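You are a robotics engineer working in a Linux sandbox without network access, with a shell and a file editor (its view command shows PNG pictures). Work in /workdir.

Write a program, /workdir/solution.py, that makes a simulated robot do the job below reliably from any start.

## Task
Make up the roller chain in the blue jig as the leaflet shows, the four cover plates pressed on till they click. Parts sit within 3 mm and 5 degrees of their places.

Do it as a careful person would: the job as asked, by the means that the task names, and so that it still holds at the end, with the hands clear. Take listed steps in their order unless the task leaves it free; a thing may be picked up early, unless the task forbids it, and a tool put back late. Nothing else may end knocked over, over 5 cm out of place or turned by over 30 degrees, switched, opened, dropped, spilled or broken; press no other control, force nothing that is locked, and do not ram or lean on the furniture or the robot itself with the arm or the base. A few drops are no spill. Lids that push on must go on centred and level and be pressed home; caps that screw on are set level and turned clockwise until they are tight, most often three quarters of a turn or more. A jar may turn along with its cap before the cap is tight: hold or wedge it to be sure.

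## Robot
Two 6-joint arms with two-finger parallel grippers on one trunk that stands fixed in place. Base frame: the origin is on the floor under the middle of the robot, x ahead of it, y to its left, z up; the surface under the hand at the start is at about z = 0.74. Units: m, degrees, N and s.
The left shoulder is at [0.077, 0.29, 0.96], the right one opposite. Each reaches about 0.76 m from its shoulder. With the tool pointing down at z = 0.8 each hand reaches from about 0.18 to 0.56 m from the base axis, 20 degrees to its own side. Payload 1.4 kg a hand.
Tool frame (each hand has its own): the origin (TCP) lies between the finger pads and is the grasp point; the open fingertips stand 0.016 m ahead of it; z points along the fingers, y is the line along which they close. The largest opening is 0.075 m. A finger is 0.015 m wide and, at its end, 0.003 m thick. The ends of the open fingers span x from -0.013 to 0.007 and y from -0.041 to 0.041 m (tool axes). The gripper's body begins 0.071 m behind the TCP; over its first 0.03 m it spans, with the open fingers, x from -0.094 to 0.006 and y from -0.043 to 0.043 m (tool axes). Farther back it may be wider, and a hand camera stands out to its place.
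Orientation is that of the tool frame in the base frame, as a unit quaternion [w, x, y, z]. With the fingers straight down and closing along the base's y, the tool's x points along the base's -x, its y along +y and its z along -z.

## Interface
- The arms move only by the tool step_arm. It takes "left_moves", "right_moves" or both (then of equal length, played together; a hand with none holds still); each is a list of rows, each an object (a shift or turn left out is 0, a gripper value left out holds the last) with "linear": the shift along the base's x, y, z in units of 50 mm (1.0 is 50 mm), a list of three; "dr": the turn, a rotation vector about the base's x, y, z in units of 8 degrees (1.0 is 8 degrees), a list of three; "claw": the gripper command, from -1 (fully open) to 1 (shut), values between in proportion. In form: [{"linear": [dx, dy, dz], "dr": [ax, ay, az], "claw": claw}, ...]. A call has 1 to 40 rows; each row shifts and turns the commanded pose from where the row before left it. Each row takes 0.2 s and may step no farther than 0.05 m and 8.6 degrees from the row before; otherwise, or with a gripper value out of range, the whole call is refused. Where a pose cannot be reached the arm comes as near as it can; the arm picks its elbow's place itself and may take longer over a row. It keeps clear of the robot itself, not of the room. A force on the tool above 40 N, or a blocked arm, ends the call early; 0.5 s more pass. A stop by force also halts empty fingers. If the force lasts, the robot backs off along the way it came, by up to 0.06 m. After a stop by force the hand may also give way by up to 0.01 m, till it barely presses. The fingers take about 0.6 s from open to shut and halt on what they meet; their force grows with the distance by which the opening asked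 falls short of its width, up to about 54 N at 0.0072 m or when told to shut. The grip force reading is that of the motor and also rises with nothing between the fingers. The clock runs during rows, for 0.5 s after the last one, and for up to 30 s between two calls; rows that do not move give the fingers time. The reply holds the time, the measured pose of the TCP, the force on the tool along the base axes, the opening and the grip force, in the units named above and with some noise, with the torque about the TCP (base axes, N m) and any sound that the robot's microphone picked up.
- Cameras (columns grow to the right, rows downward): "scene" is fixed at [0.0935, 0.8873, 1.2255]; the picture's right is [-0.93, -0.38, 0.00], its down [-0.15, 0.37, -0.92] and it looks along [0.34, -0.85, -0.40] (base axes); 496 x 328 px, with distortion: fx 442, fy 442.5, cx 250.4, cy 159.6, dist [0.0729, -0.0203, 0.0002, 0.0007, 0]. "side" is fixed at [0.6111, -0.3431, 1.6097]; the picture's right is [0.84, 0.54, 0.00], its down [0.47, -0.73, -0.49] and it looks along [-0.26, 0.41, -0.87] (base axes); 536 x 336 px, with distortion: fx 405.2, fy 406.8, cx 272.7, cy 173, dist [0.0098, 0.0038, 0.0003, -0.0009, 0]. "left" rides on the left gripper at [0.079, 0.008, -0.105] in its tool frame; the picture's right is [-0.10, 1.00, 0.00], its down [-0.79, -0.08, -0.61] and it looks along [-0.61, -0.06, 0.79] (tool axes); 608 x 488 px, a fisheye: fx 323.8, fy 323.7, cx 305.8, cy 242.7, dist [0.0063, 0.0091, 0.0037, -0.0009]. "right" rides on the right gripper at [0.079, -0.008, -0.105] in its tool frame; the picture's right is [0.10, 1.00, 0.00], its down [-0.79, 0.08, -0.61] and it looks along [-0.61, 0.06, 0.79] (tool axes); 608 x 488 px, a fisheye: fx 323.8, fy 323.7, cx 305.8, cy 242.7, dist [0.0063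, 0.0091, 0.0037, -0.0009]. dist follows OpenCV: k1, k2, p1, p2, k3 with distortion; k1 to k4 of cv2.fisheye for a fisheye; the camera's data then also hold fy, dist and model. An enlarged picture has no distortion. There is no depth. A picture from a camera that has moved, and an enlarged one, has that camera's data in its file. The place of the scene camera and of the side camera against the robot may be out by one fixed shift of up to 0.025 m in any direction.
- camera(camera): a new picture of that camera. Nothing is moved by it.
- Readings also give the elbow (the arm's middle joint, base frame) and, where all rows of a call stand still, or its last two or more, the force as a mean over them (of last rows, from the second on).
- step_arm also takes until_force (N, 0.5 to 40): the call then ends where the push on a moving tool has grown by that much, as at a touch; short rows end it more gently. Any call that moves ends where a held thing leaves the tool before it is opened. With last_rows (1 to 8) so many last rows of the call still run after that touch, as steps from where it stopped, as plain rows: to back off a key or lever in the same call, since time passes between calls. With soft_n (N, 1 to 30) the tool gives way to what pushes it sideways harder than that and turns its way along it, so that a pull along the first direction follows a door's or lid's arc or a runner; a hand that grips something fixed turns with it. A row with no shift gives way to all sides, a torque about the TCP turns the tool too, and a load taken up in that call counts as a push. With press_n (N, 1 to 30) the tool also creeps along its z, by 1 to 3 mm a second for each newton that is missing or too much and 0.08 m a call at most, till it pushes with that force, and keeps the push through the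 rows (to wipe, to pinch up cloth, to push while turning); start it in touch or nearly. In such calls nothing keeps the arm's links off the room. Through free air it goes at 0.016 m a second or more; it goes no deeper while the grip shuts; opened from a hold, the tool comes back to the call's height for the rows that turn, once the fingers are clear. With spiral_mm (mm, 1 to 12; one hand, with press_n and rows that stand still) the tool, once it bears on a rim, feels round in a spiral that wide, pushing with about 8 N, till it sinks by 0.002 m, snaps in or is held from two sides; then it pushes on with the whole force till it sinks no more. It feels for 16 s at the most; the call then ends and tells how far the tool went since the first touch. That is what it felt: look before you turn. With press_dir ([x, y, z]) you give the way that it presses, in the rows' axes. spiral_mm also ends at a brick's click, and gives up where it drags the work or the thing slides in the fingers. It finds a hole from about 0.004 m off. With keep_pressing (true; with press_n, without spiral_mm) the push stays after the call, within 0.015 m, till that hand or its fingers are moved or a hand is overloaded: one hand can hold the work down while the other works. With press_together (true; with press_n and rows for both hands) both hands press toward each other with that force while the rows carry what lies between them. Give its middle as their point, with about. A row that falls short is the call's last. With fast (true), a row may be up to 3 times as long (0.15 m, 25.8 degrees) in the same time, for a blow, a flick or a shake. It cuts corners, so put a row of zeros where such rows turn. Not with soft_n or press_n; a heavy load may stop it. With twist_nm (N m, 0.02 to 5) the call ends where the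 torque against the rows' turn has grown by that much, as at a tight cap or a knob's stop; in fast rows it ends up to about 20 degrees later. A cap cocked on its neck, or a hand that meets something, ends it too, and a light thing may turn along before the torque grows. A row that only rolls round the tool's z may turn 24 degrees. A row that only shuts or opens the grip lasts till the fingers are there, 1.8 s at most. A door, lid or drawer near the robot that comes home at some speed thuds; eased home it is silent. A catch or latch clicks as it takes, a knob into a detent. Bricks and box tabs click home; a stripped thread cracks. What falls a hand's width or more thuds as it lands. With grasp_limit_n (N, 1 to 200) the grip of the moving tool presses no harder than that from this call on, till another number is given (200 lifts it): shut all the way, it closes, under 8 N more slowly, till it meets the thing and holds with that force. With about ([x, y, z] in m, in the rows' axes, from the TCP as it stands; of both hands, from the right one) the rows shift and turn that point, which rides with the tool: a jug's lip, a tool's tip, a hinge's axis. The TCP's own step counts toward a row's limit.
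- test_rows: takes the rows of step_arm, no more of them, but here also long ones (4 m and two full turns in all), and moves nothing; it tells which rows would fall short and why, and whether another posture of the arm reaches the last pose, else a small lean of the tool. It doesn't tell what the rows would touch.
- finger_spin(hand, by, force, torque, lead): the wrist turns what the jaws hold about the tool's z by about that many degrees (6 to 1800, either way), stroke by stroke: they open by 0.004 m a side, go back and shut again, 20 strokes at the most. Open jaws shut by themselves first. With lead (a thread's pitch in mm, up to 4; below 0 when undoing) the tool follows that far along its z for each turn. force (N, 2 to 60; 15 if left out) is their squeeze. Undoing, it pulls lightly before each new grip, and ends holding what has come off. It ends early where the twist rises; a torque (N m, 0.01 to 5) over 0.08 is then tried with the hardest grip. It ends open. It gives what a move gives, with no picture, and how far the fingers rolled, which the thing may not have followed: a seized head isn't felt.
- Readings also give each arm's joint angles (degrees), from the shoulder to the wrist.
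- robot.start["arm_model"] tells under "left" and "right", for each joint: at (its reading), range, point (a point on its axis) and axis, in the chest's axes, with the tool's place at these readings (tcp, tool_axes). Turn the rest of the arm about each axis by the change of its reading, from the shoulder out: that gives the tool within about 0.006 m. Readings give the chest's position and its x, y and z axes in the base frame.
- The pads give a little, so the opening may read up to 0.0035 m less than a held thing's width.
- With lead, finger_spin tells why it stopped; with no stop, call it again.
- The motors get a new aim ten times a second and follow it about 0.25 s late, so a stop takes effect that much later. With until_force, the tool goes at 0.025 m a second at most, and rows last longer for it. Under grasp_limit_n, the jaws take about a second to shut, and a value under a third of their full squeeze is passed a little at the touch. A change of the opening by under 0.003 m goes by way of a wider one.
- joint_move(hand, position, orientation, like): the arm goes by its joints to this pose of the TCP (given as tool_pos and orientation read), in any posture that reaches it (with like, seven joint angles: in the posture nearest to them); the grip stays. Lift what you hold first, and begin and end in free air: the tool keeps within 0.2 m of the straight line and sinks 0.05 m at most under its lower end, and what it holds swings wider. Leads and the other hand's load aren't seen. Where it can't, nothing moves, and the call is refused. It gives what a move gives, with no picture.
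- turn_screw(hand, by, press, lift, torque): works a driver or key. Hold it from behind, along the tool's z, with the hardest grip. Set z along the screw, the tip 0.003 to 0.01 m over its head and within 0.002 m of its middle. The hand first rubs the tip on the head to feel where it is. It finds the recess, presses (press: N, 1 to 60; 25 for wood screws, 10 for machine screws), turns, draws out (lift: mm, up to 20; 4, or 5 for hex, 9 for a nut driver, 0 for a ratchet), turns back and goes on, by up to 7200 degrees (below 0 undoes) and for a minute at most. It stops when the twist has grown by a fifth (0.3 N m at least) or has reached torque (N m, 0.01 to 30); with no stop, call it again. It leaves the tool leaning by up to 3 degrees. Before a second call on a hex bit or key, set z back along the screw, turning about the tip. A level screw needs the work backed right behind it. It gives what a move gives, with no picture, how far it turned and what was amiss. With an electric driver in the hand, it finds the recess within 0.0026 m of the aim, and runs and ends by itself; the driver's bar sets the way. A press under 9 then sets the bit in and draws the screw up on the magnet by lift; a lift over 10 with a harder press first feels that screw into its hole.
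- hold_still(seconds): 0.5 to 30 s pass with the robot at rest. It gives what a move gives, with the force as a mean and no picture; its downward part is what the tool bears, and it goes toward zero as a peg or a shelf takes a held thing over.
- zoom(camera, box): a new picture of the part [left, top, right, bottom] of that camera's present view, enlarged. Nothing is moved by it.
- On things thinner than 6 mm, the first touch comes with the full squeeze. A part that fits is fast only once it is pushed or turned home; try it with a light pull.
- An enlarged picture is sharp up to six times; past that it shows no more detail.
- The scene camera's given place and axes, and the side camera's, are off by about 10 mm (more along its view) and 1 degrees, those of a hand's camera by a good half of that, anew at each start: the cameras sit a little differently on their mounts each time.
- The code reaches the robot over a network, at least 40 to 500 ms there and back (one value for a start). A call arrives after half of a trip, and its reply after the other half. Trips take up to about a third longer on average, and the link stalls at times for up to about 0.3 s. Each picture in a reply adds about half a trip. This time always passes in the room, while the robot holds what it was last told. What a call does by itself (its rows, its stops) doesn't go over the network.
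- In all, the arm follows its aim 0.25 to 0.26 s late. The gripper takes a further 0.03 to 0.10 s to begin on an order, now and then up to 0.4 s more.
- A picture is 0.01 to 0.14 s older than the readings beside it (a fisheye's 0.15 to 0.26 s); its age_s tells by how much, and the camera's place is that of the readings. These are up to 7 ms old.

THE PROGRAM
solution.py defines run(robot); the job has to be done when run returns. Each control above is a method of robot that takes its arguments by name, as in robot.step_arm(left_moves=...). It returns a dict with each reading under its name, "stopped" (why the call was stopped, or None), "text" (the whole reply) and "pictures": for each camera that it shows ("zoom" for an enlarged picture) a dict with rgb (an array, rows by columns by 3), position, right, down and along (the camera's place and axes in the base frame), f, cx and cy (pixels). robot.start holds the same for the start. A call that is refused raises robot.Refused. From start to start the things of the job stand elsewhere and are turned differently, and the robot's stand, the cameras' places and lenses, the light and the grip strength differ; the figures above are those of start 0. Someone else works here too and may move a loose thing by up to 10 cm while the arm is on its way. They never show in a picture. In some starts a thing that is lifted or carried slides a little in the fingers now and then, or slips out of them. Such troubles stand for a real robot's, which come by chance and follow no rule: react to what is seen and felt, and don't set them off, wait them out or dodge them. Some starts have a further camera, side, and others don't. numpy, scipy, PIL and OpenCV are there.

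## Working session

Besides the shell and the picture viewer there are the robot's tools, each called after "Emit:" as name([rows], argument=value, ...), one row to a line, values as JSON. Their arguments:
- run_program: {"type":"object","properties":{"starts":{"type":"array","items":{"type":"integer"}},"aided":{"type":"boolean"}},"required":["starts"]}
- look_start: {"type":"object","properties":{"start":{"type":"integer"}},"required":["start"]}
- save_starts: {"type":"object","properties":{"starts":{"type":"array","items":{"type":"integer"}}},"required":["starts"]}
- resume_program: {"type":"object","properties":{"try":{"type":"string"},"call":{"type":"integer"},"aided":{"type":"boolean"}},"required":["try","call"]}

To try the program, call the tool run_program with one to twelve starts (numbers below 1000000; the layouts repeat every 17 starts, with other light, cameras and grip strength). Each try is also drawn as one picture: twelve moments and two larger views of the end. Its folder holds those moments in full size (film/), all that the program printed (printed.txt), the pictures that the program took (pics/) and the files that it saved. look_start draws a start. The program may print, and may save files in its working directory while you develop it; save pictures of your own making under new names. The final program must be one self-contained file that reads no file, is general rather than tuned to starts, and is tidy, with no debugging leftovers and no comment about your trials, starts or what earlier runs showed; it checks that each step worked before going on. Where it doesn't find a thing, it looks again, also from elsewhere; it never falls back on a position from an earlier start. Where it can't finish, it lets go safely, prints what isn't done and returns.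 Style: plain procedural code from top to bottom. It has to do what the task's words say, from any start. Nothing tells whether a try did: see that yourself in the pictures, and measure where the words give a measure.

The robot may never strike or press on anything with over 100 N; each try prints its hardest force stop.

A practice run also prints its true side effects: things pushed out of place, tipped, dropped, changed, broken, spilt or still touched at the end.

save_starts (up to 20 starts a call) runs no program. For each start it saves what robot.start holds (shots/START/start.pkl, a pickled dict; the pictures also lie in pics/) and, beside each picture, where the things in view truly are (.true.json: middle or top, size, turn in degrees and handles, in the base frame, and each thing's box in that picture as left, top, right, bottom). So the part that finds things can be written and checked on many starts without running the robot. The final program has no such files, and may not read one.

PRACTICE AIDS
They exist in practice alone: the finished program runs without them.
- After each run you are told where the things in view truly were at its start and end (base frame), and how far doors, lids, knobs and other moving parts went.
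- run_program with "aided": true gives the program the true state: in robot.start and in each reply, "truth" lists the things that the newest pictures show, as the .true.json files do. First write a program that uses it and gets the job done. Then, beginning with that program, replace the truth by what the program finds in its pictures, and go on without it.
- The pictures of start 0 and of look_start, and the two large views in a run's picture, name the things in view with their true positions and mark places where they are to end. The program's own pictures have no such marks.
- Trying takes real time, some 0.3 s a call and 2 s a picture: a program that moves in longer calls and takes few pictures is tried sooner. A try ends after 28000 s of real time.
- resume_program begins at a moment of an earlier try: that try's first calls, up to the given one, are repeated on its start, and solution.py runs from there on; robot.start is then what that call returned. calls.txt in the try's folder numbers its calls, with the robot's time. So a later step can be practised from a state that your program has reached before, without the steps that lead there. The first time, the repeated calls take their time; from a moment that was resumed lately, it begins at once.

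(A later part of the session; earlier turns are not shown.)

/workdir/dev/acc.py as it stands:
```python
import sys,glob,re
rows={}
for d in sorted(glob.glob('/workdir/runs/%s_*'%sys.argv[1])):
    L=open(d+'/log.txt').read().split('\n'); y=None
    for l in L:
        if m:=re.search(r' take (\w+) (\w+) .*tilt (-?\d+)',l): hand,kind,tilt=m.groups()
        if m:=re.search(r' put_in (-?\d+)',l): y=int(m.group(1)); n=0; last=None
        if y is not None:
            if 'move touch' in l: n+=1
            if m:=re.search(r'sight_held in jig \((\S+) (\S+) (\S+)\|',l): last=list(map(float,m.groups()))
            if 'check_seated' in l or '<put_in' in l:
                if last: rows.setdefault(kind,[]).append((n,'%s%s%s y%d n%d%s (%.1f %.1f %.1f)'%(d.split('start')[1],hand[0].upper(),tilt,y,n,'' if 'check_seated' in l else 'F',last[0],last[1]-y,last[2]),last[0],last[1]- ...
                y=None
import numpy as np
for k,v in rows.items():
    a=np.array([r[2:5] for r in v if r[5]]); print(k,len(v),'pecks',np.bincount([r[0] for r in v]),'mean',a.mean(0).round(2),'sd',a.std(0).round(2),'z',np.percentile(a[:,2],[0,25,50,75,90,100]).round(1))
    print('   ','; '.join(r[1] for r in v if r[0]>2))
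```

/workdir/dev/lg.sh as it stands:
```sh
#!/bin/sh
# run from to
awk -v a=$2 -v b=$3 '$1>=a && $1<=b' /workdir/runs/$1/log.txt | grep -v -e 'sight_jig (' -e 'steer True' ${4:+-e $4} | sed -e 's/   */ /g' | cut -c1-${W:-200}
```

Emit:
run_program(starts=[102,103,104,105,106,107,108,109,110,111,112,113])

```text
start 102: the program ran to its end; ended at 774 s after 430 calls; force stops 0; side effects: none; picture: runs/025_start102/film.png
truly, at the start (base frame, m): pin link middle [0.571, 0.271, 0.76], turned -156.0 degrees; pin link middle [0.356, 0.375, 0.76], turned -24.0 degrees; pin link middle [0.605, 0.411, 0.76], turned -31.0 degrees; pin link middle [0.354, 0.152, 0.76], turned 24.0 degrees; roller link middle [0.37, 0.26, 0.754], turned 175.0 degrees; roller link middle [0.537, 0.171, 0.754], turned 125.0 degrees; roller link middle [0.306, -0.047, 0.754], turned 116.0 degrees; roller link middle [0.363, 0.049, 0.754], turned -6.0 degrees; roller link middle [0.558, 0.083, 0.754], turned -116.0 degrees; cover plate middle [0.373, -0.175, 0.757], turned -77.0 degrees; cover plate middle [0.43, -0.163, 0.757], turned -82.0 degrees; cover plate middle [0.487, -0.152, 0.757], turned -78.0 degrees; cover plate middle [0.544, -0.14, 0.757], turned -76.0 degrees; cover plate rest middle [0.459, -0.157, 0.747], turned 11.0 degrees; small thread die middle [0.39, 0.46, 0.745], turned -102.0 degrees; largest thread die middle [0.485, 0.455, 0.749], turned -80.0 degrees
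truly, at the end (base frame, m): pin link middle [0.485, 0.027, 0.767], turned -91.0 degrees; pin link middle [0.485, 0.155, 0.767], turned -90.0 degrees; pin link middle [0.485, -0.036, 0.767], turned -91.0 degrees; pin link middle [0.485, 0.091, 0.767], turned 90.0 degrees; roller link middle [0.486, 0.059, 0.765], turned -90.0 degrees; roller link middle [0.485, 0.123, 0.765], turned 90.0 degrees; roller link middle [0.485, 0.186, 0.765], turned -90.0 degrees; roller link middle [0.484, -0.067, 0.765], turned -90.0 degrees; roller link middle [0.485, -0.004, 0.765], turned -90.0 degrees; cover plate middle [0.485, -0.036, 0.781], turned -90.0 degrees; cover plate middle [0.485, 0.155, 0.781], turned -91.0 degrees; cover plate middle [0.485, 0.091, 0.781], turned -89.0 degrees; cover plate middle [0.485, 0.028, 0.781], turned -91.0 degrees; small thread die middle [0.39, 0.46, 0.745], turned -102.0 degrees; large thread die middle [0.415, 0.535, 0.747], turned -91.0 degrees; largest thread die middle [0.485, 0.455, 0.749], turned -80.0 degrees
calls 430 sim 774.2 real 1428 cpu 101

start 103: the program ran to its end; ended at 759 s after 481 calls; force stops 0; side effects: none; picture: runs/025_start103/film.png
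truly, at the start (base frame, m): pin link middle [0.373, 0.152, 0.76], turned -64.0 degrees; pin link middle [0.613, 0.427, 0.76], turned 1.0 degrees; pin link middle [0.391, 0.304, 0.76], turned -131.0 degrees; pin link middle [0.506, 0.361, 0.76], turned -85.0 degrees; roller link middle [0.605, 0.058, 0.754], turned 17.0 degrees; roller link middle [0.415, -0.129, 0.754], turned 67.0 degrees; roller link middle [0.605, -0.044, 0.754], turned 171.0 degrees; roller link middle [0.587, 0.212, 0.754], turned 119.0 degrees; roller link middle [0.442, 0.017, 0.754], turned 72.0 degrees; cover plate middle [0.4, -0.208, 0.757], turned -85.0 degrees; cover plate middle [0.458, -0.205, 0.757], turned -90.0 degrees; cover plate middle [0.516, -0.202, 0.757], turned -86.0 degrees; cover plate middle [0.574, -0.199, 0.757], turned -84.0 degrees; cover plate rest middle [0.487, -0.204, 0.747], turned 3.0 degrees; small thread die middle [0.44, 0.46, 0.745], turned -102.0 degrees; largest thread die middle [0.535, 0.455, 0.749], turned -80.0 degrees
truly, at the end (base frame, m): pin link middle [0.535, -0.036, 0.767], turned -90.0 degrees; pin link middle [0.535, 0.027, 0.767], turned -90.0 degrees; pin link middle [0.534, 0.091, 0.767], turned -90.0 degrees; pin link middle [0.535, 0.155, 0.767], turned -91.0 degrees; roller link middle [0.535, -0.004, 0.765], turned 90.0 degrees; roller link middle [0.534, 0.123, 0.765], turned 90.0 degrees; roller link middle [0.535, -0.068, 0.765], turned 90.0 degrees; roller link middle [0.534, 0.059, 0.765], turned 90.0 degrees; roller link middle [0.535, 0.186, 0.765], turned 91.0 degrees; cover plate middle [0.535, -0.036, 0.781], turned -91.0 degrees; cover plate middle [0.535, 0.027, 0.781], turned -90.0 degrees; cover plate middle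 [0.534, 0.091, 0.781], turned -90.0 degrees; cover plate middle [0.535, 0.155, 0.781], turned -90.0 degrees; small thread die middle [0.44, 0.46, 0.745], turned -102.0 degrees; large thread die middle [0.465, 0.535, 0.747], turned -91.0 degrees; largest thread die middle [0.535, 0.455, 0.749], turned -80.0 degrees
calls 481 sim 759.0 real 1475 cpu 149

start 104: the program ran to its end; ended at 643 s after 427 calls; force stops 0; side effects: none; picture: runs/025_start104/film.png
truly, at the start (base frame, m): pin link middle [0.461, 0.048, 0.76], turned 100.0 degrees; pin link middle [0.384, 0.357, 0.76], turned 55.0 degrees; pin link middle [0.628, 0.318, 0.76], turned 173.0 degrees; pin link middle [0.526, 0.279, 0.76], turned -65.0 degrees; roller link middle [0.534, 0.367, 0.754], turned -90.0 degrees; roller link middle [0.596, 0.149, 0.754], turned -81.0 degrees; roller link middle [0.431, -0.029, 0.754], turned 17.0 degrees; roller link middle [0.449, 0.265, 0.754], turned 104.0 degrees; roller link middle [0.597, -0.031, 0.754], turned 159.0 degrees; cover plate middle [0.427, -0.179, 0.757], turned -77.0 degrees; cover plate middle [0.484, -0.168, 0.757], turned -82.0 degrees; cover plate middle [0.541, -0.157, 0.757], turned -78.0 degrees; cover plate middle [0.598, -0.147, 0.757], turned -76.0 degrees; cover plate rest middle [0.512, -0.163, 0.747], turned 11.0 degrees; small thread die middle [0.44, 0.46, 0.745], turned -102.0 degrees; leaflet middle [0.724, 0.06, 0.887], turned -90.0 degrees
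truly, at the end (base frame, m): pin link middle [0.535, 0.091, 0.767], turned 90.0 degrees; pin link middle [0.535, 0.155, 0.767], turned 90.0 degrees; pin link middle [0.534, -0.035, 0.767], turned 90.0 degrees; pin link middle [0.535, 0.027, 0.767], turned -91.0 degrees; roller link middle [0.535, 0.186, 0.765], turned -91.0 degrees; roller link middle [0.535, 0.059, 0.765], turned -89.0 degrees; roller link middle [0.534, -0.067, 0.765], turned -90.0 degrees; roller link middle [0.534, 0.122, 0.765], turned 90.0 degrees; roller link middle [0.534, -0.004, 0.765], turned 89.0 degrees; cover plate middle [0.534, -0.035, 0.781], turned -90.0 degrees; cover plate middle [0.535, 0.091, 0.781], turned -90.0 degrees; cover plate middle [0.535, 0.027, 0.781], turned -91.0 degrees; cover plate middle [0.534, 0.155, 0.781], turned -90.0 degrees; small thread die middle [0.44, 0.46, 0.745], turned -102.0 degrees; large thread die middle [0.465, 0.535, 0.747], turned -91.0 degrees; largest thread die middle [0.535, 0.455, 0.749], turned -80.0 degrees
calls 427 sim 642.5 real 1271 cpu 111

start 105: the program ran to its end; ended at 697 s after 470 calls; force stops 0; side effects: none; picture: runs/025_start105/film.png
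truly, at the start (base frame, m): pin link middle [0.398, 0.246, 0.76], turned 26.0 degrees; pin link middle [0.621, 0.087, 0.76], turned 101.0 degrees; pin link middle [0.438, 0.362, 0.76], turned -95.0 degrees; pin link middle [0.579, 0.34, 0.76], turned 27.0 degrees; roller link middle [0.485, 0.113, 0.754], turned 80.0 degrees; roller link middle [0.463, 0.025, 0.754], turned 135.0 degrees; roller link middle [0.541, 0.262, 0.754], turned 163.0 degrees; roller link middle [0.388, -0.136, 0.754], turned 11.0 degrees; roller link middle [0.358, 0.011, 0.754], turned -146.0 degrees; cover plate middle [0.369, -0.222, 0.757], turned -91.0 degrees; cover plate middle [0.426, -0.225, 0.757], turned -96.0 degrees; cover plate middle [0.484, -0.229, 0.757], turned -92.0 degrees; cover plate middle [0.542, -0.232, 0.757], turned -90.0 degrees; cover plate rest middle [0.455, -0.227, 0.747], turned -3.0 degrees; small thread die middle [0.44, 0.46, 0.745], turned -102.0 degrees; largest thread die middle [0.535, 0.455, 0.749], turned -80.0 degrees
truly, at the end (base frame, m): pin link middle [0.535, 0.091, 0.767], turned 90.0 degrees; pin link middle [0.535, -0.036, 0.767], turned 89.0 degrees; pin link middle [0.535, 0.154, 0.767], turned -90.0 degrees; pin link middle [0.535, 0.027, 0.767], turned 90.0 degrees; roller link middle [0.535, 0.059, 0.765], turned 91.0 degrees; roller link middle [0.535, 0.186, 0.765], turned 89.0 degrees; roller link middle [0.535, 0.122, 0.765], turned 91.0 degrees; roller link middle [0.535, -0.004, 0.765], turned 90.0 degrees; roller link middle [0.535, -0.068, 0.765], turned 89.0 degrees; cover plate middle [0.535, -0.036, 0.781], turned -91.0 degrees; cover plate middle [0.535, 0.091, 0.781], turned -91.0 degrees; cover plate middle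 [0.535, 0.155, 0.781], turned -90.0 degrees; cover plate middle [0.535, 0.027, 0.781], turned -90.0 degrees; small thread die middle [0.44, 0.46, 0.745], turned -102.0 degrees; large thread die middle [0.465, 0.535, 0.747], turned -91.0 degrees; cover plate rest middle [0.455, -0.227, 0.747], turned -3.0 degrees
calls 470 sim 696.9 real 1357 cpu 101

start 106: the program ran to its end; ended at 801 s after 493 calls; force stops 0; side effects: none; picture: runs/025_start106/film.png
truly, at the start (base frame, m): pin link middle [0.461, 0.328, 0.76], turned 92.0 degrees; pin link middle [0.556, 0.207, 0.76], turned 112.0 degrees; pin link middle [0.558, 0.029, 0.76], turned -149.0 degrees; pin link middle [0.66, 0.254, 0.76], turned 0.0 degrees; roller link middle [0.602, 0.325, 0.754], turned -60.0 degrees; roller link middle [0.415, 0.203, 0.754], turned -28.0 degrees; roller link middle [0.343, 0.019, 0.754], turned 25.0 degrees; roller link middle [0.391, 0.089, 0.754], turned -85.0 degrees; roller link middle [0.423, -0.108, 0.754], turned -158.0 degrees; cover plate middle [0.417, -0.258, 0.757], turned -91.0 degrees; cover plate middle [0.475, -0.262, 0.757], turned -96.0 degrees; cover plate middle [0.533, -0.265, 0.757], turned -92.0 degrees; cover plate middle [0.591, -0.268, 0.757], turned -90.0 degrees; small thread die middle [0.39, 0.41, 0.745], turned -102.0 degrees; large thread die middle [0.415, 0.485, 0.747], turned -91.0 degrees; largest thread die middle [0.485, 0.405, 0.749], turned -80.0 degrees
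truly, at the end (base frame, m): pin link middle [0.485, 0.041, 0.767], turned 89.0 degrees; pin link middle [0.485, 0.105, 0.767], turned 90.0 degrees; pin link middle [0.485, -0.022, 0.767], turned -90.0 degrees; pin link middle [0.485, -0.086, 0.767], turned -90.0 degrees; roller link middle [0.485, -0.054, 0.765], turned -90.0 degrees; roller link middle [0.485, 0.137, 0.765], turned -90.0 degrees; roller link middle [0.484, -0.118, 0.765], turned -90.0 degrees; roller link middle [0.485, 0.073, 0.765], turned -91.0 degrees; roller link middle [0.485, 0.009, 0.765], turned -89.0 degrees; cover plate middle [0.485, 0.041, 0.781], turned -91.0 degrees; cover plate middle [0.485, -0.086, 0.781], turned -91.0 degrees; cover plate middle [0.485, -0.022, 0.781], turned -90.0 degrees; cover plate middle [0.485, 0.105, 0.781], turned -91.0 degrees; small thread die middle [0.39, 0.41, 0.745], turned -102.0 degrees; large thread die middle [0.415, 0.485, 0.747], turned -91.0 degrees; largest thread die middle [0.485, 0.405, 0.749], turned -80.0 degrees
A roller link slipped out of the right hand.
A roller link slipped out of the right hand.
A roller link slipped out of the right hand.
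A cover plate slipped out of the right hand.
calls 493 sim 800.6 real 1459 cpu 156

start 107: the program ran to its end; ended at 691 s after 468 calls; force stops 0; side effects: none; picture: runs/025_start107/film.png
truly, at the start (base frame, m): pin link middle [0.369, 0.159, 0.76], turned 61.0 degrees; pin link middle [0.602, 0.333, 0.76], turned 120.0 degrees; pin link middle [0.424, 0.367, 0.76], turned 30.0 degrees; pin link middle [0.595, 0.146, 0.76], turned 13.0 degrees; roller link middle [0.469, 0.233, 0.754], turned -40.0 degrees; roller link middle [0.354, 0.254, 0.754], turned -55.0 degrees; roller link middle [0.434, -0.033, 0.754], turned -95.0 degrees; roller link middle [0.617, -0.084, 0.754], turned 74.0 degrees; roller link middle [0.448, 0.06, 0.754], turned -110.0 degrees; cover plate middle [0.379, -0.232, 0.757], turned -74.0 degrees; cover plate middle [0.435, -0.219, 0.757], turned -79.0 degrees; cover plate middle [0.491, -0.205, 0.757], turned -75.0 degrees; cover plate middle [0.548, -0.192, 0.757], turned -73.0 degrees; cover plate rest middle [0.463, -0.212, 0.747], turned 14.0 degrees; small thread die middle [0.44, 0.46, 0.745], turned -102.0 degrees; leaflet middle [0.724, 0.06, 0.887], turned -90.0 degrees
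truly, at the end (base frame, m): pin link middle [0.535, 0.091, 0.767], turned 90.0 degrees; pin link middle [0.535, 0.027, 0.767], turned 90.0 degrees; pin link middle [0.535, 0.155, 0.767], turned 90.0 degrees; pin link middle [0.535, -0.036, 0.767], turned 90.0 degrees; roller link middle [0.535, 0.123, 0.765], turned -90.0 degrees; roller link middle [0.535, 0.059, 0.765], turned -90.0 degrees; roller link middle [0.535, -0.068, 0.765], turned -91.0 degrees; roller link middle [0.535, -0.004, 0.765], turned 90.0 degrees; roller link middle [0.535, 0.188, 0.765], turned -90.0 degrees; cover plate middle [0.535, -0.036, 0.781], turned -91.0 degrees; cover plate middle [0.535, 0.155, 0.781], turned -90.0 degrees; cover plate middle [0.534, 0.027, 0.781], turned -90.0 degrees; cover plate middle [0.535, 0.091, 0.781], turned -90.0 degrees; small thread die middle [0.44, 0.46, 0.745], turned -102.0 degrees; large thread die middle [0.465, 0.535, 0.747], turned -91.0 degrees; largest thread die middle [0.535, 0.455, 0.749], turned -80.0 degrees
calls 468 sim 691.3 real 1346 cpu 111

start 108: the program ran to its end; ended at 871 s after 538 calls; force stops 0; side effects: none; picture: runs/025_start108/film.png
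truly, at the start (base frame, m): pin link middle [0.664, 0.078, 0.76], turned -95.0 degrees; pin link middle [0.463, 0.375, 0.76], turned -70.0 degrees; pin link middle [0.518, 0.115, 0.76], turned -153.0 degrees; pin link middle [0.395, 0.269, 0.76], turned -94.0 degrees; roller link middle [0.545, 0.255, 0.754], turned 171.0 degrees; roller link middle [0.463, 0.212, 0.754], turned -69.0 degrees; roller link middle [0.436, 0.039, 0.754], turned 158.0 degrees; roller link middle [0.687, -0.204, 0.754], turned 177.0 degrees; roller link middle [0.503, -0.074, 0.754], turned 139.0 degrees; cover plate middle [0.427, -0.215, 0.757], turned -83.0 degrees; cover plate middle [0.485, -0.21, 0.757], turned -88.0 degrees; cover plate middle [0.543, -0.205, 0.757], turned -84.0 degrees; cover plate middle [0.6, -0.2, 0.757], turned -82.0 degrees; cover plate rest middle [0.514, -0.207, 0.747], turned 5.0 degrees; small thread die middle [0.49, 0.46, 0.745], turned -102.0 degrees
truly, at the end (base frame, m): pin link middle [0.585, -0.036, 0.767], turned -90.0 degrees; pin link middle [0.585, 0.156, 0.767], turned -90.0 degrees; pin link middle [0.585, 0.092, 0.767], turned -89.0 degrees; pin link middle [0.585, 0.027, 0.767], turned -91.0 degrees; roller link middle [0.585, 0.124, 0.765], turned 90.0 degrees; roller link middle [0.585, 0.06, 0.765], turned -90.0 degrees; roller link middle [0.585, -0.068, 0.765], turned 90.0 degrees; roller link middle [0.585, 0.188, 0.765], turned -91.0 degrees; roller link middle [0.585, -0.004, 0.765], turned 90.0 degrees; cover plate middle [0.585, -0.036, 0.781], turned -90.0 degrees; cover plate middle [0.585, 0.027, 0.781], turned -90.0 degrees; cover plate middle [0.585, 0.156, 0.781], turned -90.0 degrees; cover plate middle [0.585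, 0.092, 0.781], turned -89.0 degrees; small thread die middle [0.49, 0.46, 0.745], turned -102.0 degrees; large thread die middle [0.515, 0.535, 0.747], turned -91.0 degrees; cover plate rest middle [0.514, -0.207, 0.747], turned 5.0 degrees
A roller link slipped out of the left hand.
calls 538 sim 870.7 real 1627 cpu 129

start 109: the program ran to its end; ended at 913 s after 496 calls; force stops 0; side effects: none; picture: runs/025_start109/film.png
truly, at the start (base frame, m): pin link middle [0.536, 0.126, 0.76], turned 107.0 degrees; pin link middle [0.613, 0.089, 0.76], turned -133.0 degrees; pin link middle [0.399, 0.245, 0.76], turned -169.0 degrees; pin link middle [0.381, -0.129, 0.76], turned -61.0 degrees; roller link middle [0.704, 0.227, 0.754], turned -151.0 degrees; roller link middle [0.614, -0.088, 0.754], turned 58.0 degrees; roller link middle [0.391, 0.088, 0.754], turned 18.0 degrees; roller link middle [0.356, -0.384, 0.754], turned -109.0 degrees; roller link middle [0.383, -0.218, 0.754], turned 96.0 degrees; cover plate middle [0.444, -0.359, 0.757], turned -83.0 degrees; cover plate middle [0.501, -0.354, 0.757], turned -88.0 degrees; cover plate middle [0.559, -0.35, 0.757], turned -84.0 degrees; cover plate middle [0.617, -0.345, 0.757], turned -82.0 degrees; large thread die middle [0.465, 0.385, 0.747], turned -91.0 degrees; small thread die middle [0.44, 0.31, 0.745], turned -102.0 degrees; largest thread die middle [0.535, 0.305, 0.749], turned -80.0 degrees
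truly, at the end (base frame, m): pin link middle [0.534, -0.186, 0.767], turned 90.0 degrees; pin link middle [0.535, -0.058, 0.767], turned -90.0 degrees; pin link middle [0.534, 0.006, 0.767], turned -90.0 degrees; pin link middle [0.534, -0.122, 0.767], turned -90.0 degrees; roller link middle [0.534, -0.218, 0.765], turned -89.0 degrees; roller link middle [0.535, -0.026, 0.765], turned 91.0 degrees; roller link middle [0.535, 0.037, 0.765], turned 90.0 degrees; roller link middle [0.534, -0.09, 0.765], turned -91.0 degrees; roller link middle [0.534, -0.154, 0.765], turned 90.0 degrees; cover plate middle [0.534, -0.122, 0.781], turned -90.0 degrees; cover plate middle [0.534, -0.186, 0.781], turned -90.0 degrees; cover plate middle [0.535, -0.058, 0.781], turned -90.0 degrees; cover plate middle [0.534, 0.006, 0.781], turned -90.0 degrees; small thread die middle [0.44, 0.31, 0.745], turned -102.0 degrees; large thread die middle [0.465, 0.385, 0.747], turned -91.0 degrees; cover plate rest middle [0.53, -0.352, 0.747], turned 5.0 degrees
A pin link slipped out of the right hand.
A roller link slipped out of the right hand.
A cover plate slipped out of the right hand.
calls 496 sim 912.8 real 1620 cpu 131

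start 110: the program ran to its end; ended at 765 s after 513 calls; force stops 0; side effects: none; picture: runs/025_start110/film.png
truly, at the start (base frame, m): pin link middle [0.465, 0.216, 0.76], turned 65.0 degrees; pin link middle [0.6, 0.259, 0.76], turned 128.0 degrees; pin link middle [0.786, 0.305, 0.76], turned 112.0 degrees; pin link middle [0.436, 0.308, 0.76], turned 125.0 degrees; roller link middle [0.511, 0.069, 0.754], turned 25.0 degrees; roller link middle [0.456, -0.017, 0.754], turned -86.0 degrees; roller link middle [0.521, -0.115, 0.754], turned 175.0 degrees; roller link middle [0.65, 0.004, 0.754], turned -87.0 degrees; roller link middle [0.423, -0.125, 0.754], turned -3.0 degrees; cover plate middle [0.434, -0.239, 0.757], turned -83.0 degrees; cover plate middle [0.491, -0.234, 0.757], turned -88.0 degrees; cover plate middle [0.549, -0.229, 0.757], turned -84.0 degrees; cover plate middle [0.607, -0.224, 0.757], turned -82.0 degrees; cover plate rest middle [0.52, -0.232, 0.747], turned 5.0 degrees; small thread die middle [0.49, 0.41, 0.745], turned -102.0 degrees
truly, at the end (base frame, m): pin link middle [0.584, 0.105, 0.767], turned 90.0 degrees; pin link middle [0.585, -0.023, 0.767], turned 89.0 degrees; pin link middle [0.585, -0.086, 0.767], turned 90.0 degrees; pin link middle [0.585, 0.041, 0.767], turned 91.0 degrees; roller link middle [0.585, 0.137, 0.765], turned 90.0 degrees; roller link middle [0.584, -0.118, 0.765], turned -90.0 degrees; roller link middle [0.585, -0.054, 0.765], turned 89.0 degrees; roller link middle [0.586, 0.009, 0.765], turned -89.0 degrees; roller link middle [0.584, 0.073, 0.765], turned 91.0 degrees; cover plate middle [0.584, -0.086, 0.781], turned -90.0 degrees; cover plate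 middle [0.585, -0.023, 0.781], turned -91.0 degrees; cover plate middle [0.584, 0.105, 0.781], turned -90.0 degrees; cover plate middle [0.585, 0.041, 0.781], turned -90.0 degrees; small thread die middle [0.49, 0.41, 0.745], turned -102.0 degrees; large thread die middle [0.515, 0.485, 0.747], turned -91.0 degrees; cover plate rest middle [0.52, -0.232, 0.747], turned 5.0 degrees
calls 513 sim 765.4 real 1456 cpu 120

start 111: the program ran to its end; ended at 610 s after 392 calls; force stops 0; side effects: none; picture: runs/025_start111/film.png
truly, at the start (base frame, m): pin link middle [0.359, 0.265, 0.76], turned 3.0 degrees; pin link middle [0.571, 0.236, 0.76], turned -170.0 degrees; pin link middle [0.331, 0.362, 0.76], turned 99.0 degrees; pin link middle [0.537, 0.064, 0.76], turned -110.0 degrees; roller link middle [0.608, 0.333, 0.754], turned -164.0 degrees; roller link middle [0.319, -0.017, 0.754], turned -104.0 degrees; roller link middle [0.405, 0.172, 0.754], turned 60.0 degrees; roller link middle [0.575, -0.087, 0.754], turned -101.0 degrees; roller link middle [0.656, -0.269, 0.754], turned -103.0 degrees; cover plate middle [0.357, -0.245, 0.757], turned -79.0 degrees; cover plate middle [0.414, -0.236, 0.757], turned -84.0 degrees; cover plate middle [0.471, -0.227, 0.757], turned -80.0 degrees; cover plate middle [0.528, -0.218, 0.757], turned -78.0 degrees; small thread die middle [0.39, 0.41, 0.745], turned -102.0 degrees; cover plate rest middle [0.443, -0.231, 0.747], turned 9.0 degrees; largest thread die middle [0.485, 0.405, 0.749], turned -80.0 degrees
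truly, at the end (base frame, m): pin link middle [0.485, 0.041, 0.767], turned 90.0 degrees; pin link middle [0.484, -0.086, 0.767], turned -90.0 degrees; pin link middle [0.485, 0.105, 0.767], turned 90.0 degrees; pin link middle [0.485, -0.022, 0.767], turned -92.0 degrees; roller link middle [0.485, 0.009, 0.765], turned -90.0 degrees; roller link middle [0.484, -0.117, 0.765], turned -91.0 degrees; roller link middle [0.485, 0.073, 0.765], turned 90.0 degrees; roller link middle [0.484, -0.054, 0.765], turned -91.0 degrees; roller link middle [0.485, 0.137, 0.765], turned -91.0 degrees; cover plate middle [0.484, -0.086, 0.781], turned -90.0 degrees; cover plate middle [0.485, -0.022, 0.781], turned -92.0 degrees; cover plate middle [0.485, 0.105, 0.781], turned -90.0 degrees; cover plate middle [0.485, 0.041, 0.781], turned -90.0 degrees; small thread die middle [0.39, 0.41, 0.745], turned -102.0 degrees; large thread die middle [0.415, 0.485, 0.747], turned -91.0 degrees; largest thread die middle [0.485, 0.405, 0.749], turned -80.0 degrees
calls 392 sim 610.4 real 1201 cpu 103

start 112: the program ran to its end; ended at 714 s after 382 calls; force stops 0; side effects: none; picture: runs/025_start112/film.png
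truly, at the start (base frame, m): pin link middle [0.568, 0.373, 0.76], turned 37.0 degrees; pin link middle [0.441, 0.299, 0.76], turned 84.0 degrees; pin link middle [0.528, 0.295, 0.76], turned 98.0 degrees; pin link middle [0.385, 0.203, 0.76], turned 165.0 degrees; roller link middle [0.671, 0.357, 0.754], turned -98.0 degrees; roller link middle [0.623, 0.078, 0.754], turned 112.0 degrees; roller link middle [0.377, 0.047, 0.754], turned 67.0 degrees; roller link middle [0.462, 0.129, 0.754], turned -164.0 degrees; roller link middle [0.372, -0.12, 0.754], turned 167.0 degrees; cover plate middle [0.384, -0.216, 0.757], turned -94.0 degrees; cover plate middle [0.442, -0.222, 0.757], turned -99.0 degrees; cover plate middle [0.5, -0.228, 0.757], turned -95.0 degrees; cover plate middle [0.558, -0.233, 0.757], turned -93.0 degrees; small thread die middle [0.44, 0.46, 0.745], turned -102.0 degrees; largest thread die middle [0.535, 0.455, 0.749], turned -80.0 degrees; cover plate rest middle [0.471, -0.225, 0.747], turned -6.0 degrees
truly, at the end (base frame, m): pin link middle [0.535, -0.036, 0.767], turned 90.0 degrees; pin link middle [0.535, 0.155, 0.767], turned 90.0 degrees; pin link middle [0.535, 0.091, 0.767], turned 89.0 degrees; pin link middle [0.535, 0.027, 0.767], turned -90.0 degrees; roller link middle [0.535, 0.06, 0.765], turned -91.0 degrees; roller link middle [0.535, -0.004, 0.765], turned 90.0 degrees; roller link middle [0.534, 0.187, 0.765], turned 90.0 degrees; roller link middle [0.535, 0.123, 0.765], turned -89.0 degrees; roller link middle [0.535, -0.068, 0.765], turned 91.0 degrees; cover plate middle [0.534, 0.155, 0.781], turned -90.0 degrees; cover plate middle [0.535, 0.091, 0.781], turned -92.0 degrees; cover plate middle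 [0.535, 0.027, 0.781], turned -90.0 degrees; cover plate middle [0.535, -0.036, 0.781], turned -91.0 degrees; small thread die middle [0.44, 0.46, 0.745], turned -102.0 degrees; large thread die middle [0.465, 0.535, 0.747], turned -91.0 degrees; largest thread die middle [0.535, 0.455, 0.749], turned -80.0 degrees
calls 382 sim 713.9 real 1291 cpu 94

start 113: the program ran to its end; ended at 837 s after 515 calls; force stops 0; side effects: none; picture: runs/025_start113/film.png
truly, at the start (base frame, m): pin link middle [0.485, 0.355, 0.76], turned -176.0 degrees; pin link middle [0.318, 0.344, 0.76], turned 53.0 degrees; pin link middle [0.392, 0.394, 0.76], turned 68.0 degrees; pin link middle [0.547, 0.207, 0.76], turned -56.0 degrees; roller link middle [0.341, -0.039, 0.754], turned -43.0 degrees; roller link middle [0.328, 0.15, 0.754], turned -24.0 degrees; roller link middle [0.43, 0.127, 0.754], turned 103.0 degrees; roller link middle [0.351, 0.246, 0.754], turned 163.0 degrees; roller link middle [0.542, -0.079, 0.754], turned 80.0 degrees; cover plate middle [0.339, -0.223, 0.757], turned -84.0 degrees; cover plate middle [0.397, -0.218, 0.757], turned -89.0 degrees; cover plate middle [0.455, -0.214, 0.757], turned -85.0 degrees; cover plate middle [0.512, -0.21, 0.757], turned -83.0 degrees; small thread die middle [0.39, 0.46, 0.745], turned -102.0 degrees; cover plate rest middle [0.426, -0.216, 0.747], turned 4.0 degrees; largest thread die middle [0.485, 0.455, 0.749], turned -80.0 degrees
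truly, at the end (base frame, m): pin link middle [0.485, -0.036, 0.767], turned 90.0 degrees; pin link middle [0.485, 0.155, 0.767], turned 91.0 degrees; pin link middle [0.485, 0.091, 0.767], turned 89.0 degrees; pin link middle [0.484, 0.027, 0.767], turned -90.0 degrees; roller link middle [0.485, -0.068, 0.765], turned -90.0 degrees; roller link middle [0.485, 0.187, 0.765], turned -91.0 degrees; roller link middle [0.485, 0.059, 0.765], turned 89.0 degrees; roller link middle [0.486, 0.123, 0.765], turned 90.0 degrees; roller link middle [0.485, -0.004, 0.765], turned 90.0 degrees; cover plate middle [0.484, -0.036, 0.781], turned -90.0 degrees; cover plate middle [0.484, 0.027, 0.781], turned -90.0 degrees; cover plate middle [0.485, 0.155, 0.781], turned 91.0 degrees; cover plate middle [0.485, 0.092, 0.781], turned -91.0 degrees; small thread die middle [0.39, 0.46, 0.745], turned -102.0 degrees; large thread die middle [0.415, 0.535, 0.747], turned -91.0 degrees; largest thread die middle [0.485, 0.455, 0.749], turned -80.0 degrees
calls 515 sim 837.3 real 1836 cpu 134
```

```bash
cd /workdir && python3 dev/sm.py 025; python3 dev/acc.py 025; grep -h "heard" runs/025*/log.txt | sed 's/.*heard/heard/; s/\] F.*//' | sort | uniq -c
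```

```text
025_start102  S pL10:1 pL10:1 pL20:4 pL30:4 rL10:1 rL20:1 rL10:1 rR10[TAKE-FAIL@235] rL5:1 rR30:1 cR15:1 cR25:1 cR35:1 cL45:1 P+38.7 P+38.7 P+39.0 P+38.8 || calls 430 sim 774.2 real 1428 cpu 101
025_start103  S pL10:1 pL15:1 pR25:1 pL25x>dn pL25:1 rL20:1 rL45:1 rR35x[TAKE-FAIL@223] K rL25:1 rL10:1 rR45:1 cR25:1 cR35:1 cR45:1 cR15>dn cL10:2 P+38.9 P+38.5 P+38.5 P+38.7 || calls 481 sim 759.0 real 1475 cpu 149
025_start104  S pL10:1 pL15:1 pL20:1 pL25x>dn pL30:1 rL10:1 rL25:1 rR40:3 rL10:1 rR20:1 cR25:1 cR35:1 cR45:1 cR25>dn cL10:2 P+38.6 P+38.6 P+38.9 P+38.8 || calls 427 sim 642.5 real 1271 cpu 111
025_start105  S pL15:1 pL15:1 pL25:1 pL35:1 rL15:1 rL20:1 rL30:1 rL10:2 rR20:1 cR25:1 cR35:1 cR45:1 cR10>dn cL15:2 P+38.5 P+38.7 P+38.5 P+38.6 || calls 470 sim 696.9 real 1357 cpu 101
025_start106  S pL10:1 pL15:1 pL30:1 pL35x>dn pR10:1 rL10:1 rL20:1 rR10[SLIP@198][PUT-FAIL0@198] K I rR10[SLIP@216][PUT-FAIL0@216] K I rR10[TAKE-FAIL@230] K rL30:1 rL10:1 rR10[SLIP@306][PUT-FAIL0@306] K I rR10:2 cR10[SLIP@357][PUT-FAIL0@357] K I cR10:1 cR15:1 cR25:1 cR40:1 P+38.6 P+38.7 P+38.7 P+39.0 || calls 493 sim 800.6 real 1459 cpu 156
025_start107  S pL10:1 pL15:2 pL20:1 pL30:11 rL10:1 rL15:1 rR40:1 rL10:1 rR20:1 cR25:1 cR35:1 cR45:1 cR10>dn cL10:2 P+38.8 P+38.3 P+38.7 P+38.5 || calls 468 sim 691.3 real 1346 cpu 111
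025_start108  S pL20[TAKE-FAIL@19] pL25[TAKE-FAIL@21] pL25:1 pL25:1 pL35:1 pL45:2 rL25:1 rL30:1 rR35x>dn rR40:1 rL20[SLIP@275][PUT-FAIL0@275] K I rL20:1 rR30:1 cR35:1 cR45:1 cR10>dn cL20:2 cR20>dn cL25:2 P+38.7 P+39.0 P+38.8 P+38.3 || calls 538 sim 870.7 real 1627 cpu 129
025_start109  S pR15[SLIP@23][PUT-FAIL0@23] K I pR15:1 pL30:1 pL45:1 pR45:2 rR15[SLIP@159][PUT-FAIL0@159] K I rR15:1 rR45:1 rL52>dn rR20:1 rR10:1 rL25:1 cR10:1 cR15:1 cR20:1 cR30[SLIP@417][PUT-FAIL0@417] K I cR30:1 P+38.7 P+38.5 P+38.6 P+38.8 || calls 496 sim 912.8 real 1620 cpu 131
025_start110  S pL25[TAKE-FAIL@20] pL25:1 pL30:1 pL45:1 pL61x>dn pR30:1 rL30:1 rR35:4 rL45:3 rL25:1 rR25:1 cR30:1 cR40:1 cR45:1 cR25>dn cL25:2 P+38.5 P+38.7 P+38.6 P+38.6 || calls 513 sim 765.4 real 1456 cpu 120
025_start111  S pL10:1 pL5:1 pL20:1 pL35:1 rL10:1 rR25:1 rL40:2 rR5:1 rR52x>dn rL10:1 cR10:1 cR15:1 cR25:1 cR40:1 P+38.9 P+38.4 P+38.6 P+38.3 || calls 392 sim 610.4 real 1201 cpu 103
025_start112  S pL10:1 pL15:1 pL25:1 pL35:1 rL15:1 rL35:1 rL45:1 rL10:1 rR20:1 cR25:1 cR35:1 cR45:1 cL45:1 P+38.7 P+38.4 P+38.6 P+38.9 || calls 382 sim 713.9 real 1291 cpu 94
025_start113  S pL10:1 pL10:1 pL15:1 pL25:1 rL10:1 rL15:1 rR20:1 rR10:1 rL10:1 cR15:1 cR25:1 cR35:1 cR45[PUT-FAIL24@400]>dn I cL10:3 P+39.3 P+38.8 P+38.7 P+38.8 || calls 515 sim 837.3 real 1836 cpu 134
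pin 48 pecks [ 0 42  3  0  2  0  0  0  0  0  0  1] mean [-0.34  0.28  6.38] sd [0.34 0.47 0.45] z [5.5 6.1 6.4 6.5 6.7 8. ]
    102L20 y-32 n4 (-0.7 0.9 6.4); 102L30 y-96 n4 (-0.8 0.4 6.8); 107L30 y-96 n11 (0.6 -0.1 6.5)
roller 60 pecks [ 0 54  3  2  1] mean [-1.06  0.28 40.07] sd [0.5  0.72 1.27] z [36.8 39.2 40.2 41.  41.7 42.4]
    104R40 y-64 n3 (-1.1 0.3 39.7); 110R35 y-64 n4 (-1.3 -1.1 38.8); 110L45 y0 n3 (-1.5 1.2 39.1)
cover 49 pecks [ 0 47  1  0  0  0  0  0  0  0  0  0  0  0  0  0  0  0  0  0  0  0  0  0
  1] mean [ 0.1   0.24 41.31] sd [0.73 0.43 1.27] z [39.3 40.2 40.9 42.3 43.2 43.8]
    113R45 y96 n24F (0.8 2.5 44.9)
     48 heard: snap'
```

View /workdir/runs/025_start106/film.png

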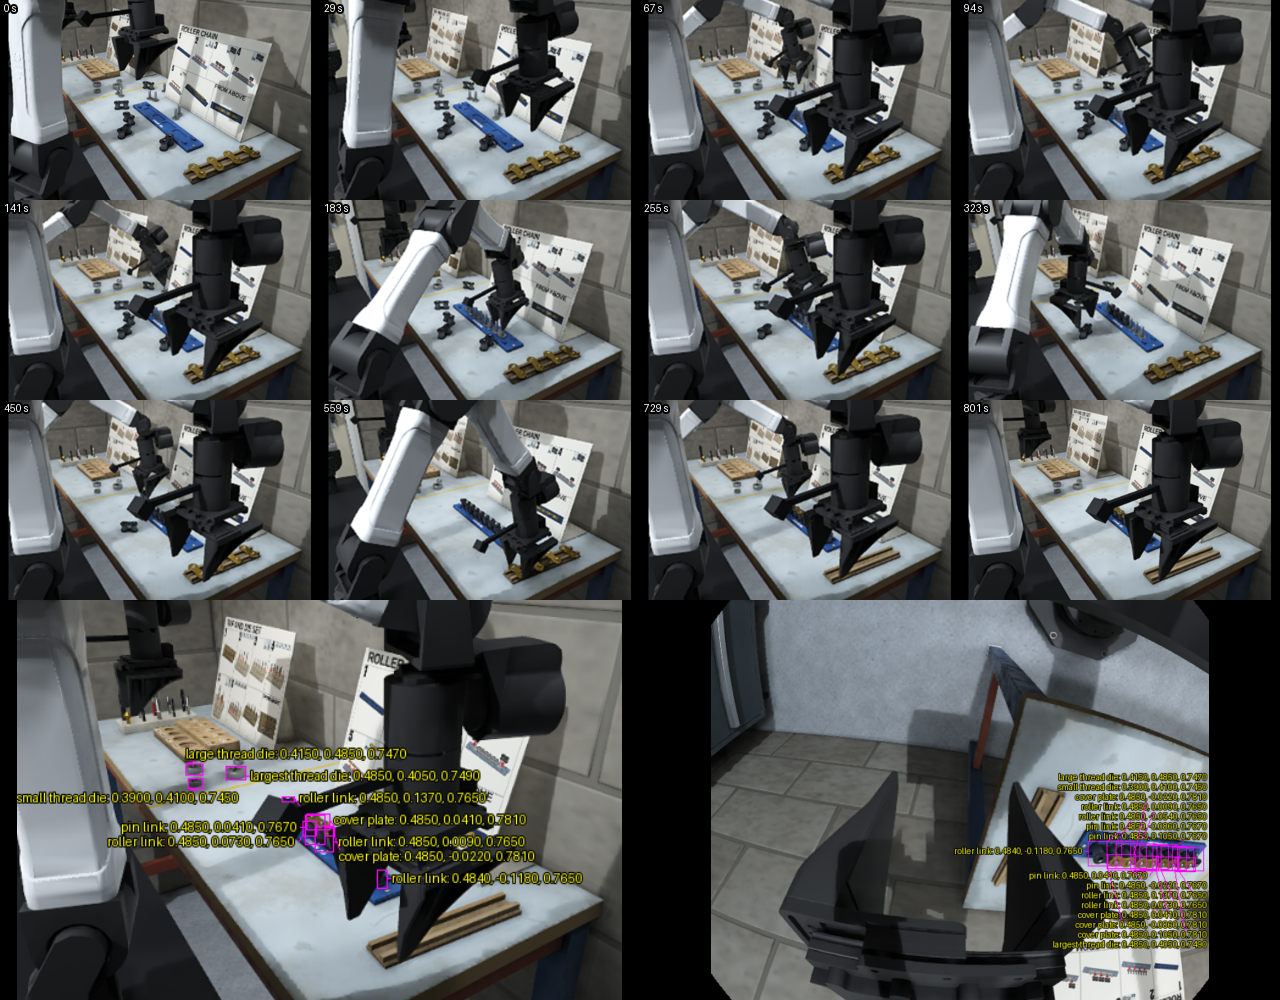

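```bash
cd /workdir && grep -n "put_in 96" runs/025_start113/log.txt | tail -3; W=140 dev/lg.sh 025_start113 330 402 | grep -v UNSETT | head -64
```

```text
50:  56   83.3  put_in 96
280: 324  492.4  put_in 96
379: 452  719.6  put_in 96
 332 509.5 <move touch miss [-2.0 -0.8 -5.0 -0.5 0.7 0.2] F [-3.3, -3.6, 1.2]
 333 509.5 <sight_held in jig (-0.3 97.0 44.9|0.3 -0.5 0.1) hold (4.6 0.7 15.3|-44.7) 0.86 0.29
 334 513.8 <move touch miss [-1.9 -1.6 -5.6 -0.4 0.8 0.3] F [-2.3, -3.3, 2.2]
 335 516.7 <move touch miss [-2.7 -2.4 -6.0 -0.4 0.7 0.1] F [2.0, 2.9, 0.5]
 337 518.0 <sight_held in jig (-0.2 95.7 45.1|-0.2 -0.2 0.1) hold (4.4 0.7 15.6|-44.6) 0.86 0.68
 343 528.3 <move touch miss [-2.2 -2.0 -5.2 -0.8 1.0 0.2] F [2.2, 3.5, 1.3]
 344 528.3 <sight_held in jig (1.1 97.4 45.0|0.4 -0.7 -0.2) hold (4.2 0.6 15.8|-44.6) 0.87 0.67
 345 532.6 <move touch miss [-0.9 -1.9 -5.3 -0.6 0.8 0.0] F [-3.0, -2.7, 1.2]
 346 535.5 <move touch miss [-2.1 -2.1 -6.2 -0.8 0.5 0.2] F [3.9, 5.3, 0.5]
 349 538.1 <sight_held in jig (-0.5 95.9 47.3|0.0 0.0 -0.2) hold (4.3 0.7 15.7|-44.6) 0.86 0.69
 350 541.8 <move touch miss [-2.3 -2.3 -5.5 -0.8 0.8 -0.0] F [1.8, 3.3, 2.1]
 351 541.8 <sight_held in jig (0.7 97.3 45.0|0.4 -0.6 0.2) hold (4.2 0.7 15.7|-44.6) 0.86 0.68
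 352 546.2 <move touch miss [-1.5 -1.5 -5.7 -0.5 0.8 0.1] F [-3.4, -3.9, 0.4]
 353 549.1 <move touch miss [-4.1 -1.9 -4.0 -0.6 1.3 -0.1] F [1.7, 3.1, -0.2]
 354 549.1 <sight_held in jig (3.6 96.4 42.6|0.2 -1.1 0.4) hold (4.2 0.7 15.8|-44.5) 0.83 0.68
 356 551.8 <sight_held in jig (0.8 95.1 47.0|-0.2 -0.1 0.7) hold (4.3 0.7 15.7|-44.5) 0.86 0.27
 358 557.3 <move touch miss [-2.2 -2.2 -5.8 -0.5 0.7 0.4] F [-0.7, -1.2, 1.6]
 359 557.3 <sight_held in jig (1.3 97.3 45.0|0.2 -0.4 -0.3) hold (4.2 0.7 15.8|-44.5) 0.87 0.27
 360 562.0 <move touch miss [-1.5 -1.8 -5.6 -0.4 0.7 0.2] F [-8.0, -12.2, 0.5]
 361 562.0 <sight_held in jig (-0.0 96.8 45.0|0.0 -0.4 -0.1) hold (4.4 0.6 15.6|-44.5) 0.87 0.27
 362 566.5 <move touch miss [-3.2 -1.9 -6.8 -0.4 1.1 0.3] F [2.2, 2.6, -0.5]
 368 570.3 <sight_held in jig (-2.2 96.6 46.8|-0.1 -0.0 0.2) hold (4.3 0.7 15.7|-44.4) 0.86 0.68
 370 576.3 <move touch miss [-1.5 -2.5 -6.0 -0.5 0.7 0.1] F [-1.4, -1.3, 0.9]
 371 579.3 <move touch miss [-1.3 -2.5 -6.0 -0.6 0.6 0.1] F [-1.8, -3.0, 0.8]
 372 582.3 <move touch miss [-2.8 -3.5 -6.6 -0.8 0.8 0.1] F [2.2, 4.4, 0.2]
 375 586.1 <steer False miss [ 0.7 0.4 3.0 0.3 -0.2 0.2]
 376 586.1 <sight_held in jig (-1.4 95.4 45.0|-0.4 0.2 -0.1) hold (4.3 0.7 15.7|-44.4) 0.87 0.68
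 382 595.4 <steer False miss [-0.8 -0.9 -1.2 -0.2 0.0 -0.1]
 383 597.9 <move touch miss [-1.8 -2.3 -5.4 -0.6 0.9 0.1] F [0.2, 1.4, 0.7]
 384 597.9 <sight_held in jig (0.9 97.4 45.1|0.3 -0.7 0.0) hold (4.2 0.7 15.7|-44.3) 0.87 0.67
 385 602.3 <move touch miss [-0.6 -1.9 -5.7 -0.4 0.5 0.2] F [-2.3, -2.6, 0.2]
 386 605.2 <move touch miss [-3.1 -2.9 -6.0 -0.8 1.0 0.3] F [3.0, 3.3, 1.0]
 390 609.1 <sight_held in jig (-0.6 96.2 48.3|0.1 -0.3 -0.1) hold (4.2 0.7 15.7|-44.3) 0.85 0.68
 391 613.0 <move touch miss [-2.1 -3.7 -6.1 -0.8 0.7 0.2] F [1.5, 2.9, 0.4]
 392 616.3 <move touch miss [-1.6 -3.3 -5.6 -0.4 0.7 0.1] F [-3.2, -3.4, 1.1]
 393 616.3 <sight_held in jig (0.5 97.9 44.7|-0.0 -0.4 0.1) hold (4.1 0.6 15.9|-44.2) 0.87 0.67
 394 620.7 <move touch miss [-2.4 -3.8 -6.5 -0.8 0.8 0.2] F [1.8, 3.1, 0.3]
 396 622.0 <sight_held in jig (-0.6 95.9 49.3|-0.1 -0.2 0.0) hold (4.2 0.6 15.8|-44.2) 0.85 0.67
 397 626.0 <move touch miss [-2.3 -3.0 -5.5 -0.7 0.7 0.2] F [-1.4, -0.4, 1.4]
 398 626.0 <sight_held in jig (0.8 98.5 44.9|0.3 -0.4 -0.0) hold (4.3 0.7 15.7|-44.2) 0.86 0.67
 399 631.0 <move touch miss [-1.3 -3.4 -5.7 -0.6 0.8 0.1] F [-0.8, -3.5, -0.2]
 400 634.0 <move touch miss [-1.9 -3.5 -6.4 -0.8 0.8 0.3] F [2.1, 3.3, -0.6]
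 400 634.0 <put_in False
 400 634.0 put_down (-105.0 69.9 1.1|0.5 4.3 100.6)
 402 640.9 <update_map 
```

```bash
cd /workdir && a=$(grep "put_in -96" runs/025_start107/log.txt | head -1 | awk '{print $1}'); W=130 dev/lg.sh 025_start107 $a $((a+52)) | grep -v UNSETT | head -34; echo; W=170 dev/lg.sh 025_start103 214 232 | grep -v UNSETT | head -16
```

```text
 134 169.2 <take True width 40.7
 134 169.2 put_in -96
 137 175.3 <sight_held in jig (-4.3 -94.7 15.5|-0.8 -0.8 179.3) hold (14.7 0.0 35.1|-29.9) 0.85 0.77
 142 180.0 <sight_held in jig (1.0 -96.7 14.5|0.1 0.1 -179.8) hold (14.7 0.0 35.0|-29.8) 0.85 0.41
 146 187.2 <move touch miss [-2.6 1.6 -5.7 0.6 0.6 0.2] F [-9.2, 7.7, 0.6]
 147 190.1 <move touch miss [-3.0 2.2 -6.5 0.3 1.0 -0.1] F [2.7, -2.4, -0.1]
 148 193.0 <move touch miss [-2.5 2.1 -6.1 0.3 0.8 -0.1] F [-2.6, 2.7, 0.4]
 151 194.2 <sight_held in jig (1.5 -96.2 12.1|0.1 -0.3 179.9) hold (14.7 0.0 35.0|-29.9) 0.85 0.74
 154 199.8 <move touch miss [-2.1 1.9 -5.7 0.3 0.8 -0.1] F [-0.7, -0.4, 1.1]
 155 202.7 <move touch miss [-3.4 1.0 -6.2 0.3 0.8 -0.2] F [2.5, -3.1, 0.3]
 156 205.6 <move touch miss [-3.0 1.4 -5.6 0.4 1.0 -0.1] F [-2.4, 2.4, 0.0]
 159 206.8 <sight_held in jig (1.7 -95.5 11.8|-0.0 0.2 180.0) hold (14.7 0.0 35.0|-29.8) 0.85 0.74
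 162 212.4 <move touch miss [-2.3 1.8 -5.5 0.6 0.9 0.1] F [-2.1, 0.5, 0.4]
 163 215.3 <move touch miss [-3.4 1.4 -6.4 0.5 0.6 -0.1] F [3.5, -3.1, 0.4]
 164 218.2 <move touch miss [-2.4 1.3 -5.6 0.6 0.8 -0.0] F [-2.9, 1.8, 0.1]
 167 219.4 <sight_held in jig (1.0 -96.1 13.9|-0.1 -0.0 180.0) hold (14.7 0.0 35.0|-29.8) 0.85 0.25
 169 223.8 <move touch miss [-1.9 2.0 -6.1 0.6 0.8 0.1] F [-0.9, 1.3, 0.5]
 170 226.7 <move touch miss [-1.2 1.0 -3.7 0.3 0.6 -0.0] F [2.5, -2.1, -1.1]
 172 226.7 <sight_held in jig (0.6 -96.1 6.5|-0.0 0.4 -180.0) hold (14.8 0.0 34.8|-29.7) 0.73 0.75
 174 230.2 check_seated 
 176 230.2 <check_seated True (0.7 -96.2 6.2|0.0 0.0 179.7) 0.30 0.74
 176 230.2 <put_in True
 176 230.2 take left roller link (-66.5 174.6 0.2|-0.2 0.0 -129.2) tilt 10 width 58
 179 235.3 <update_map c(-158,-294,15) c(-100,-281,15) c(-43,-267,14) c(12,-254,15) r(-66,174,0) r(-102,-93,1) r(-181,195,0) r(-87
 183 239.8 <refit True (-66.8 175.9 0.1|-0.2 -0.3 -129.5) 0.85 0.85
 186 241.7 <refit True (-66.9 176.2 -0.0|-0.2 -0.3 -129.7) 0.85 0.85

 216 301.1 <steer False miss [ 2.0 -1.3 2.6 -0.2 -0.2 -0.2]
 218 304.0 check_seated 
 220 304.0 <check_seated True (-0.7 -64.0 9.9|0.0 0.0 179.3) 0.28 0.77
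 220 304.0 <put_in True
 221 311.6 take right roller link (41.7 -106.9 -0.2|0.0 -0.0 -72.4) tilt 35 width 26
 223 316.1 <update_map c(-135,-269,14) c(-76,-266,14) c(-18,-264,14) c(38,-260,14) r(-93,-41,0) r(-120,-189,0) r(69,-104,0)
 223 316.1 <take False width 49.0
 223 316.1 seek roller link [ 52.8 -103.5]
 225 321.4 <update_map c(-135,-269,14) c(-76,-266,14) c(-18,-263,13) c(40,-261,12) r(-93,-43,0) r(-120,-189,0) r(70,-105,0)
 225 321.4 <find_fallen 0.49(-4,62,22 l17) 0.48(224,-169,20 l59)
 227 321.4 <refit False (-0.1 61.8 9.2|-1.4 -17.7 -0.8) 0.40 0.35 0.40 0.39
 228 321.4 <refit False (236.8 -169.3 13.1|7.4 -58.9 -4.8) 0.30 0.36 0.34 0.27
 229 353.9 take left roller link (-120.5 -189.6 0.8|-0.0 0.0 -22.3) tilt 25 width 58
 231 358.8 <update_map c(-138,-269,15) c(-80,-267,14) c(-22,-264,15) c(39,-263,12) r(-95,-43,0) r(-122,-191,0) r(68,-106,-1)
```

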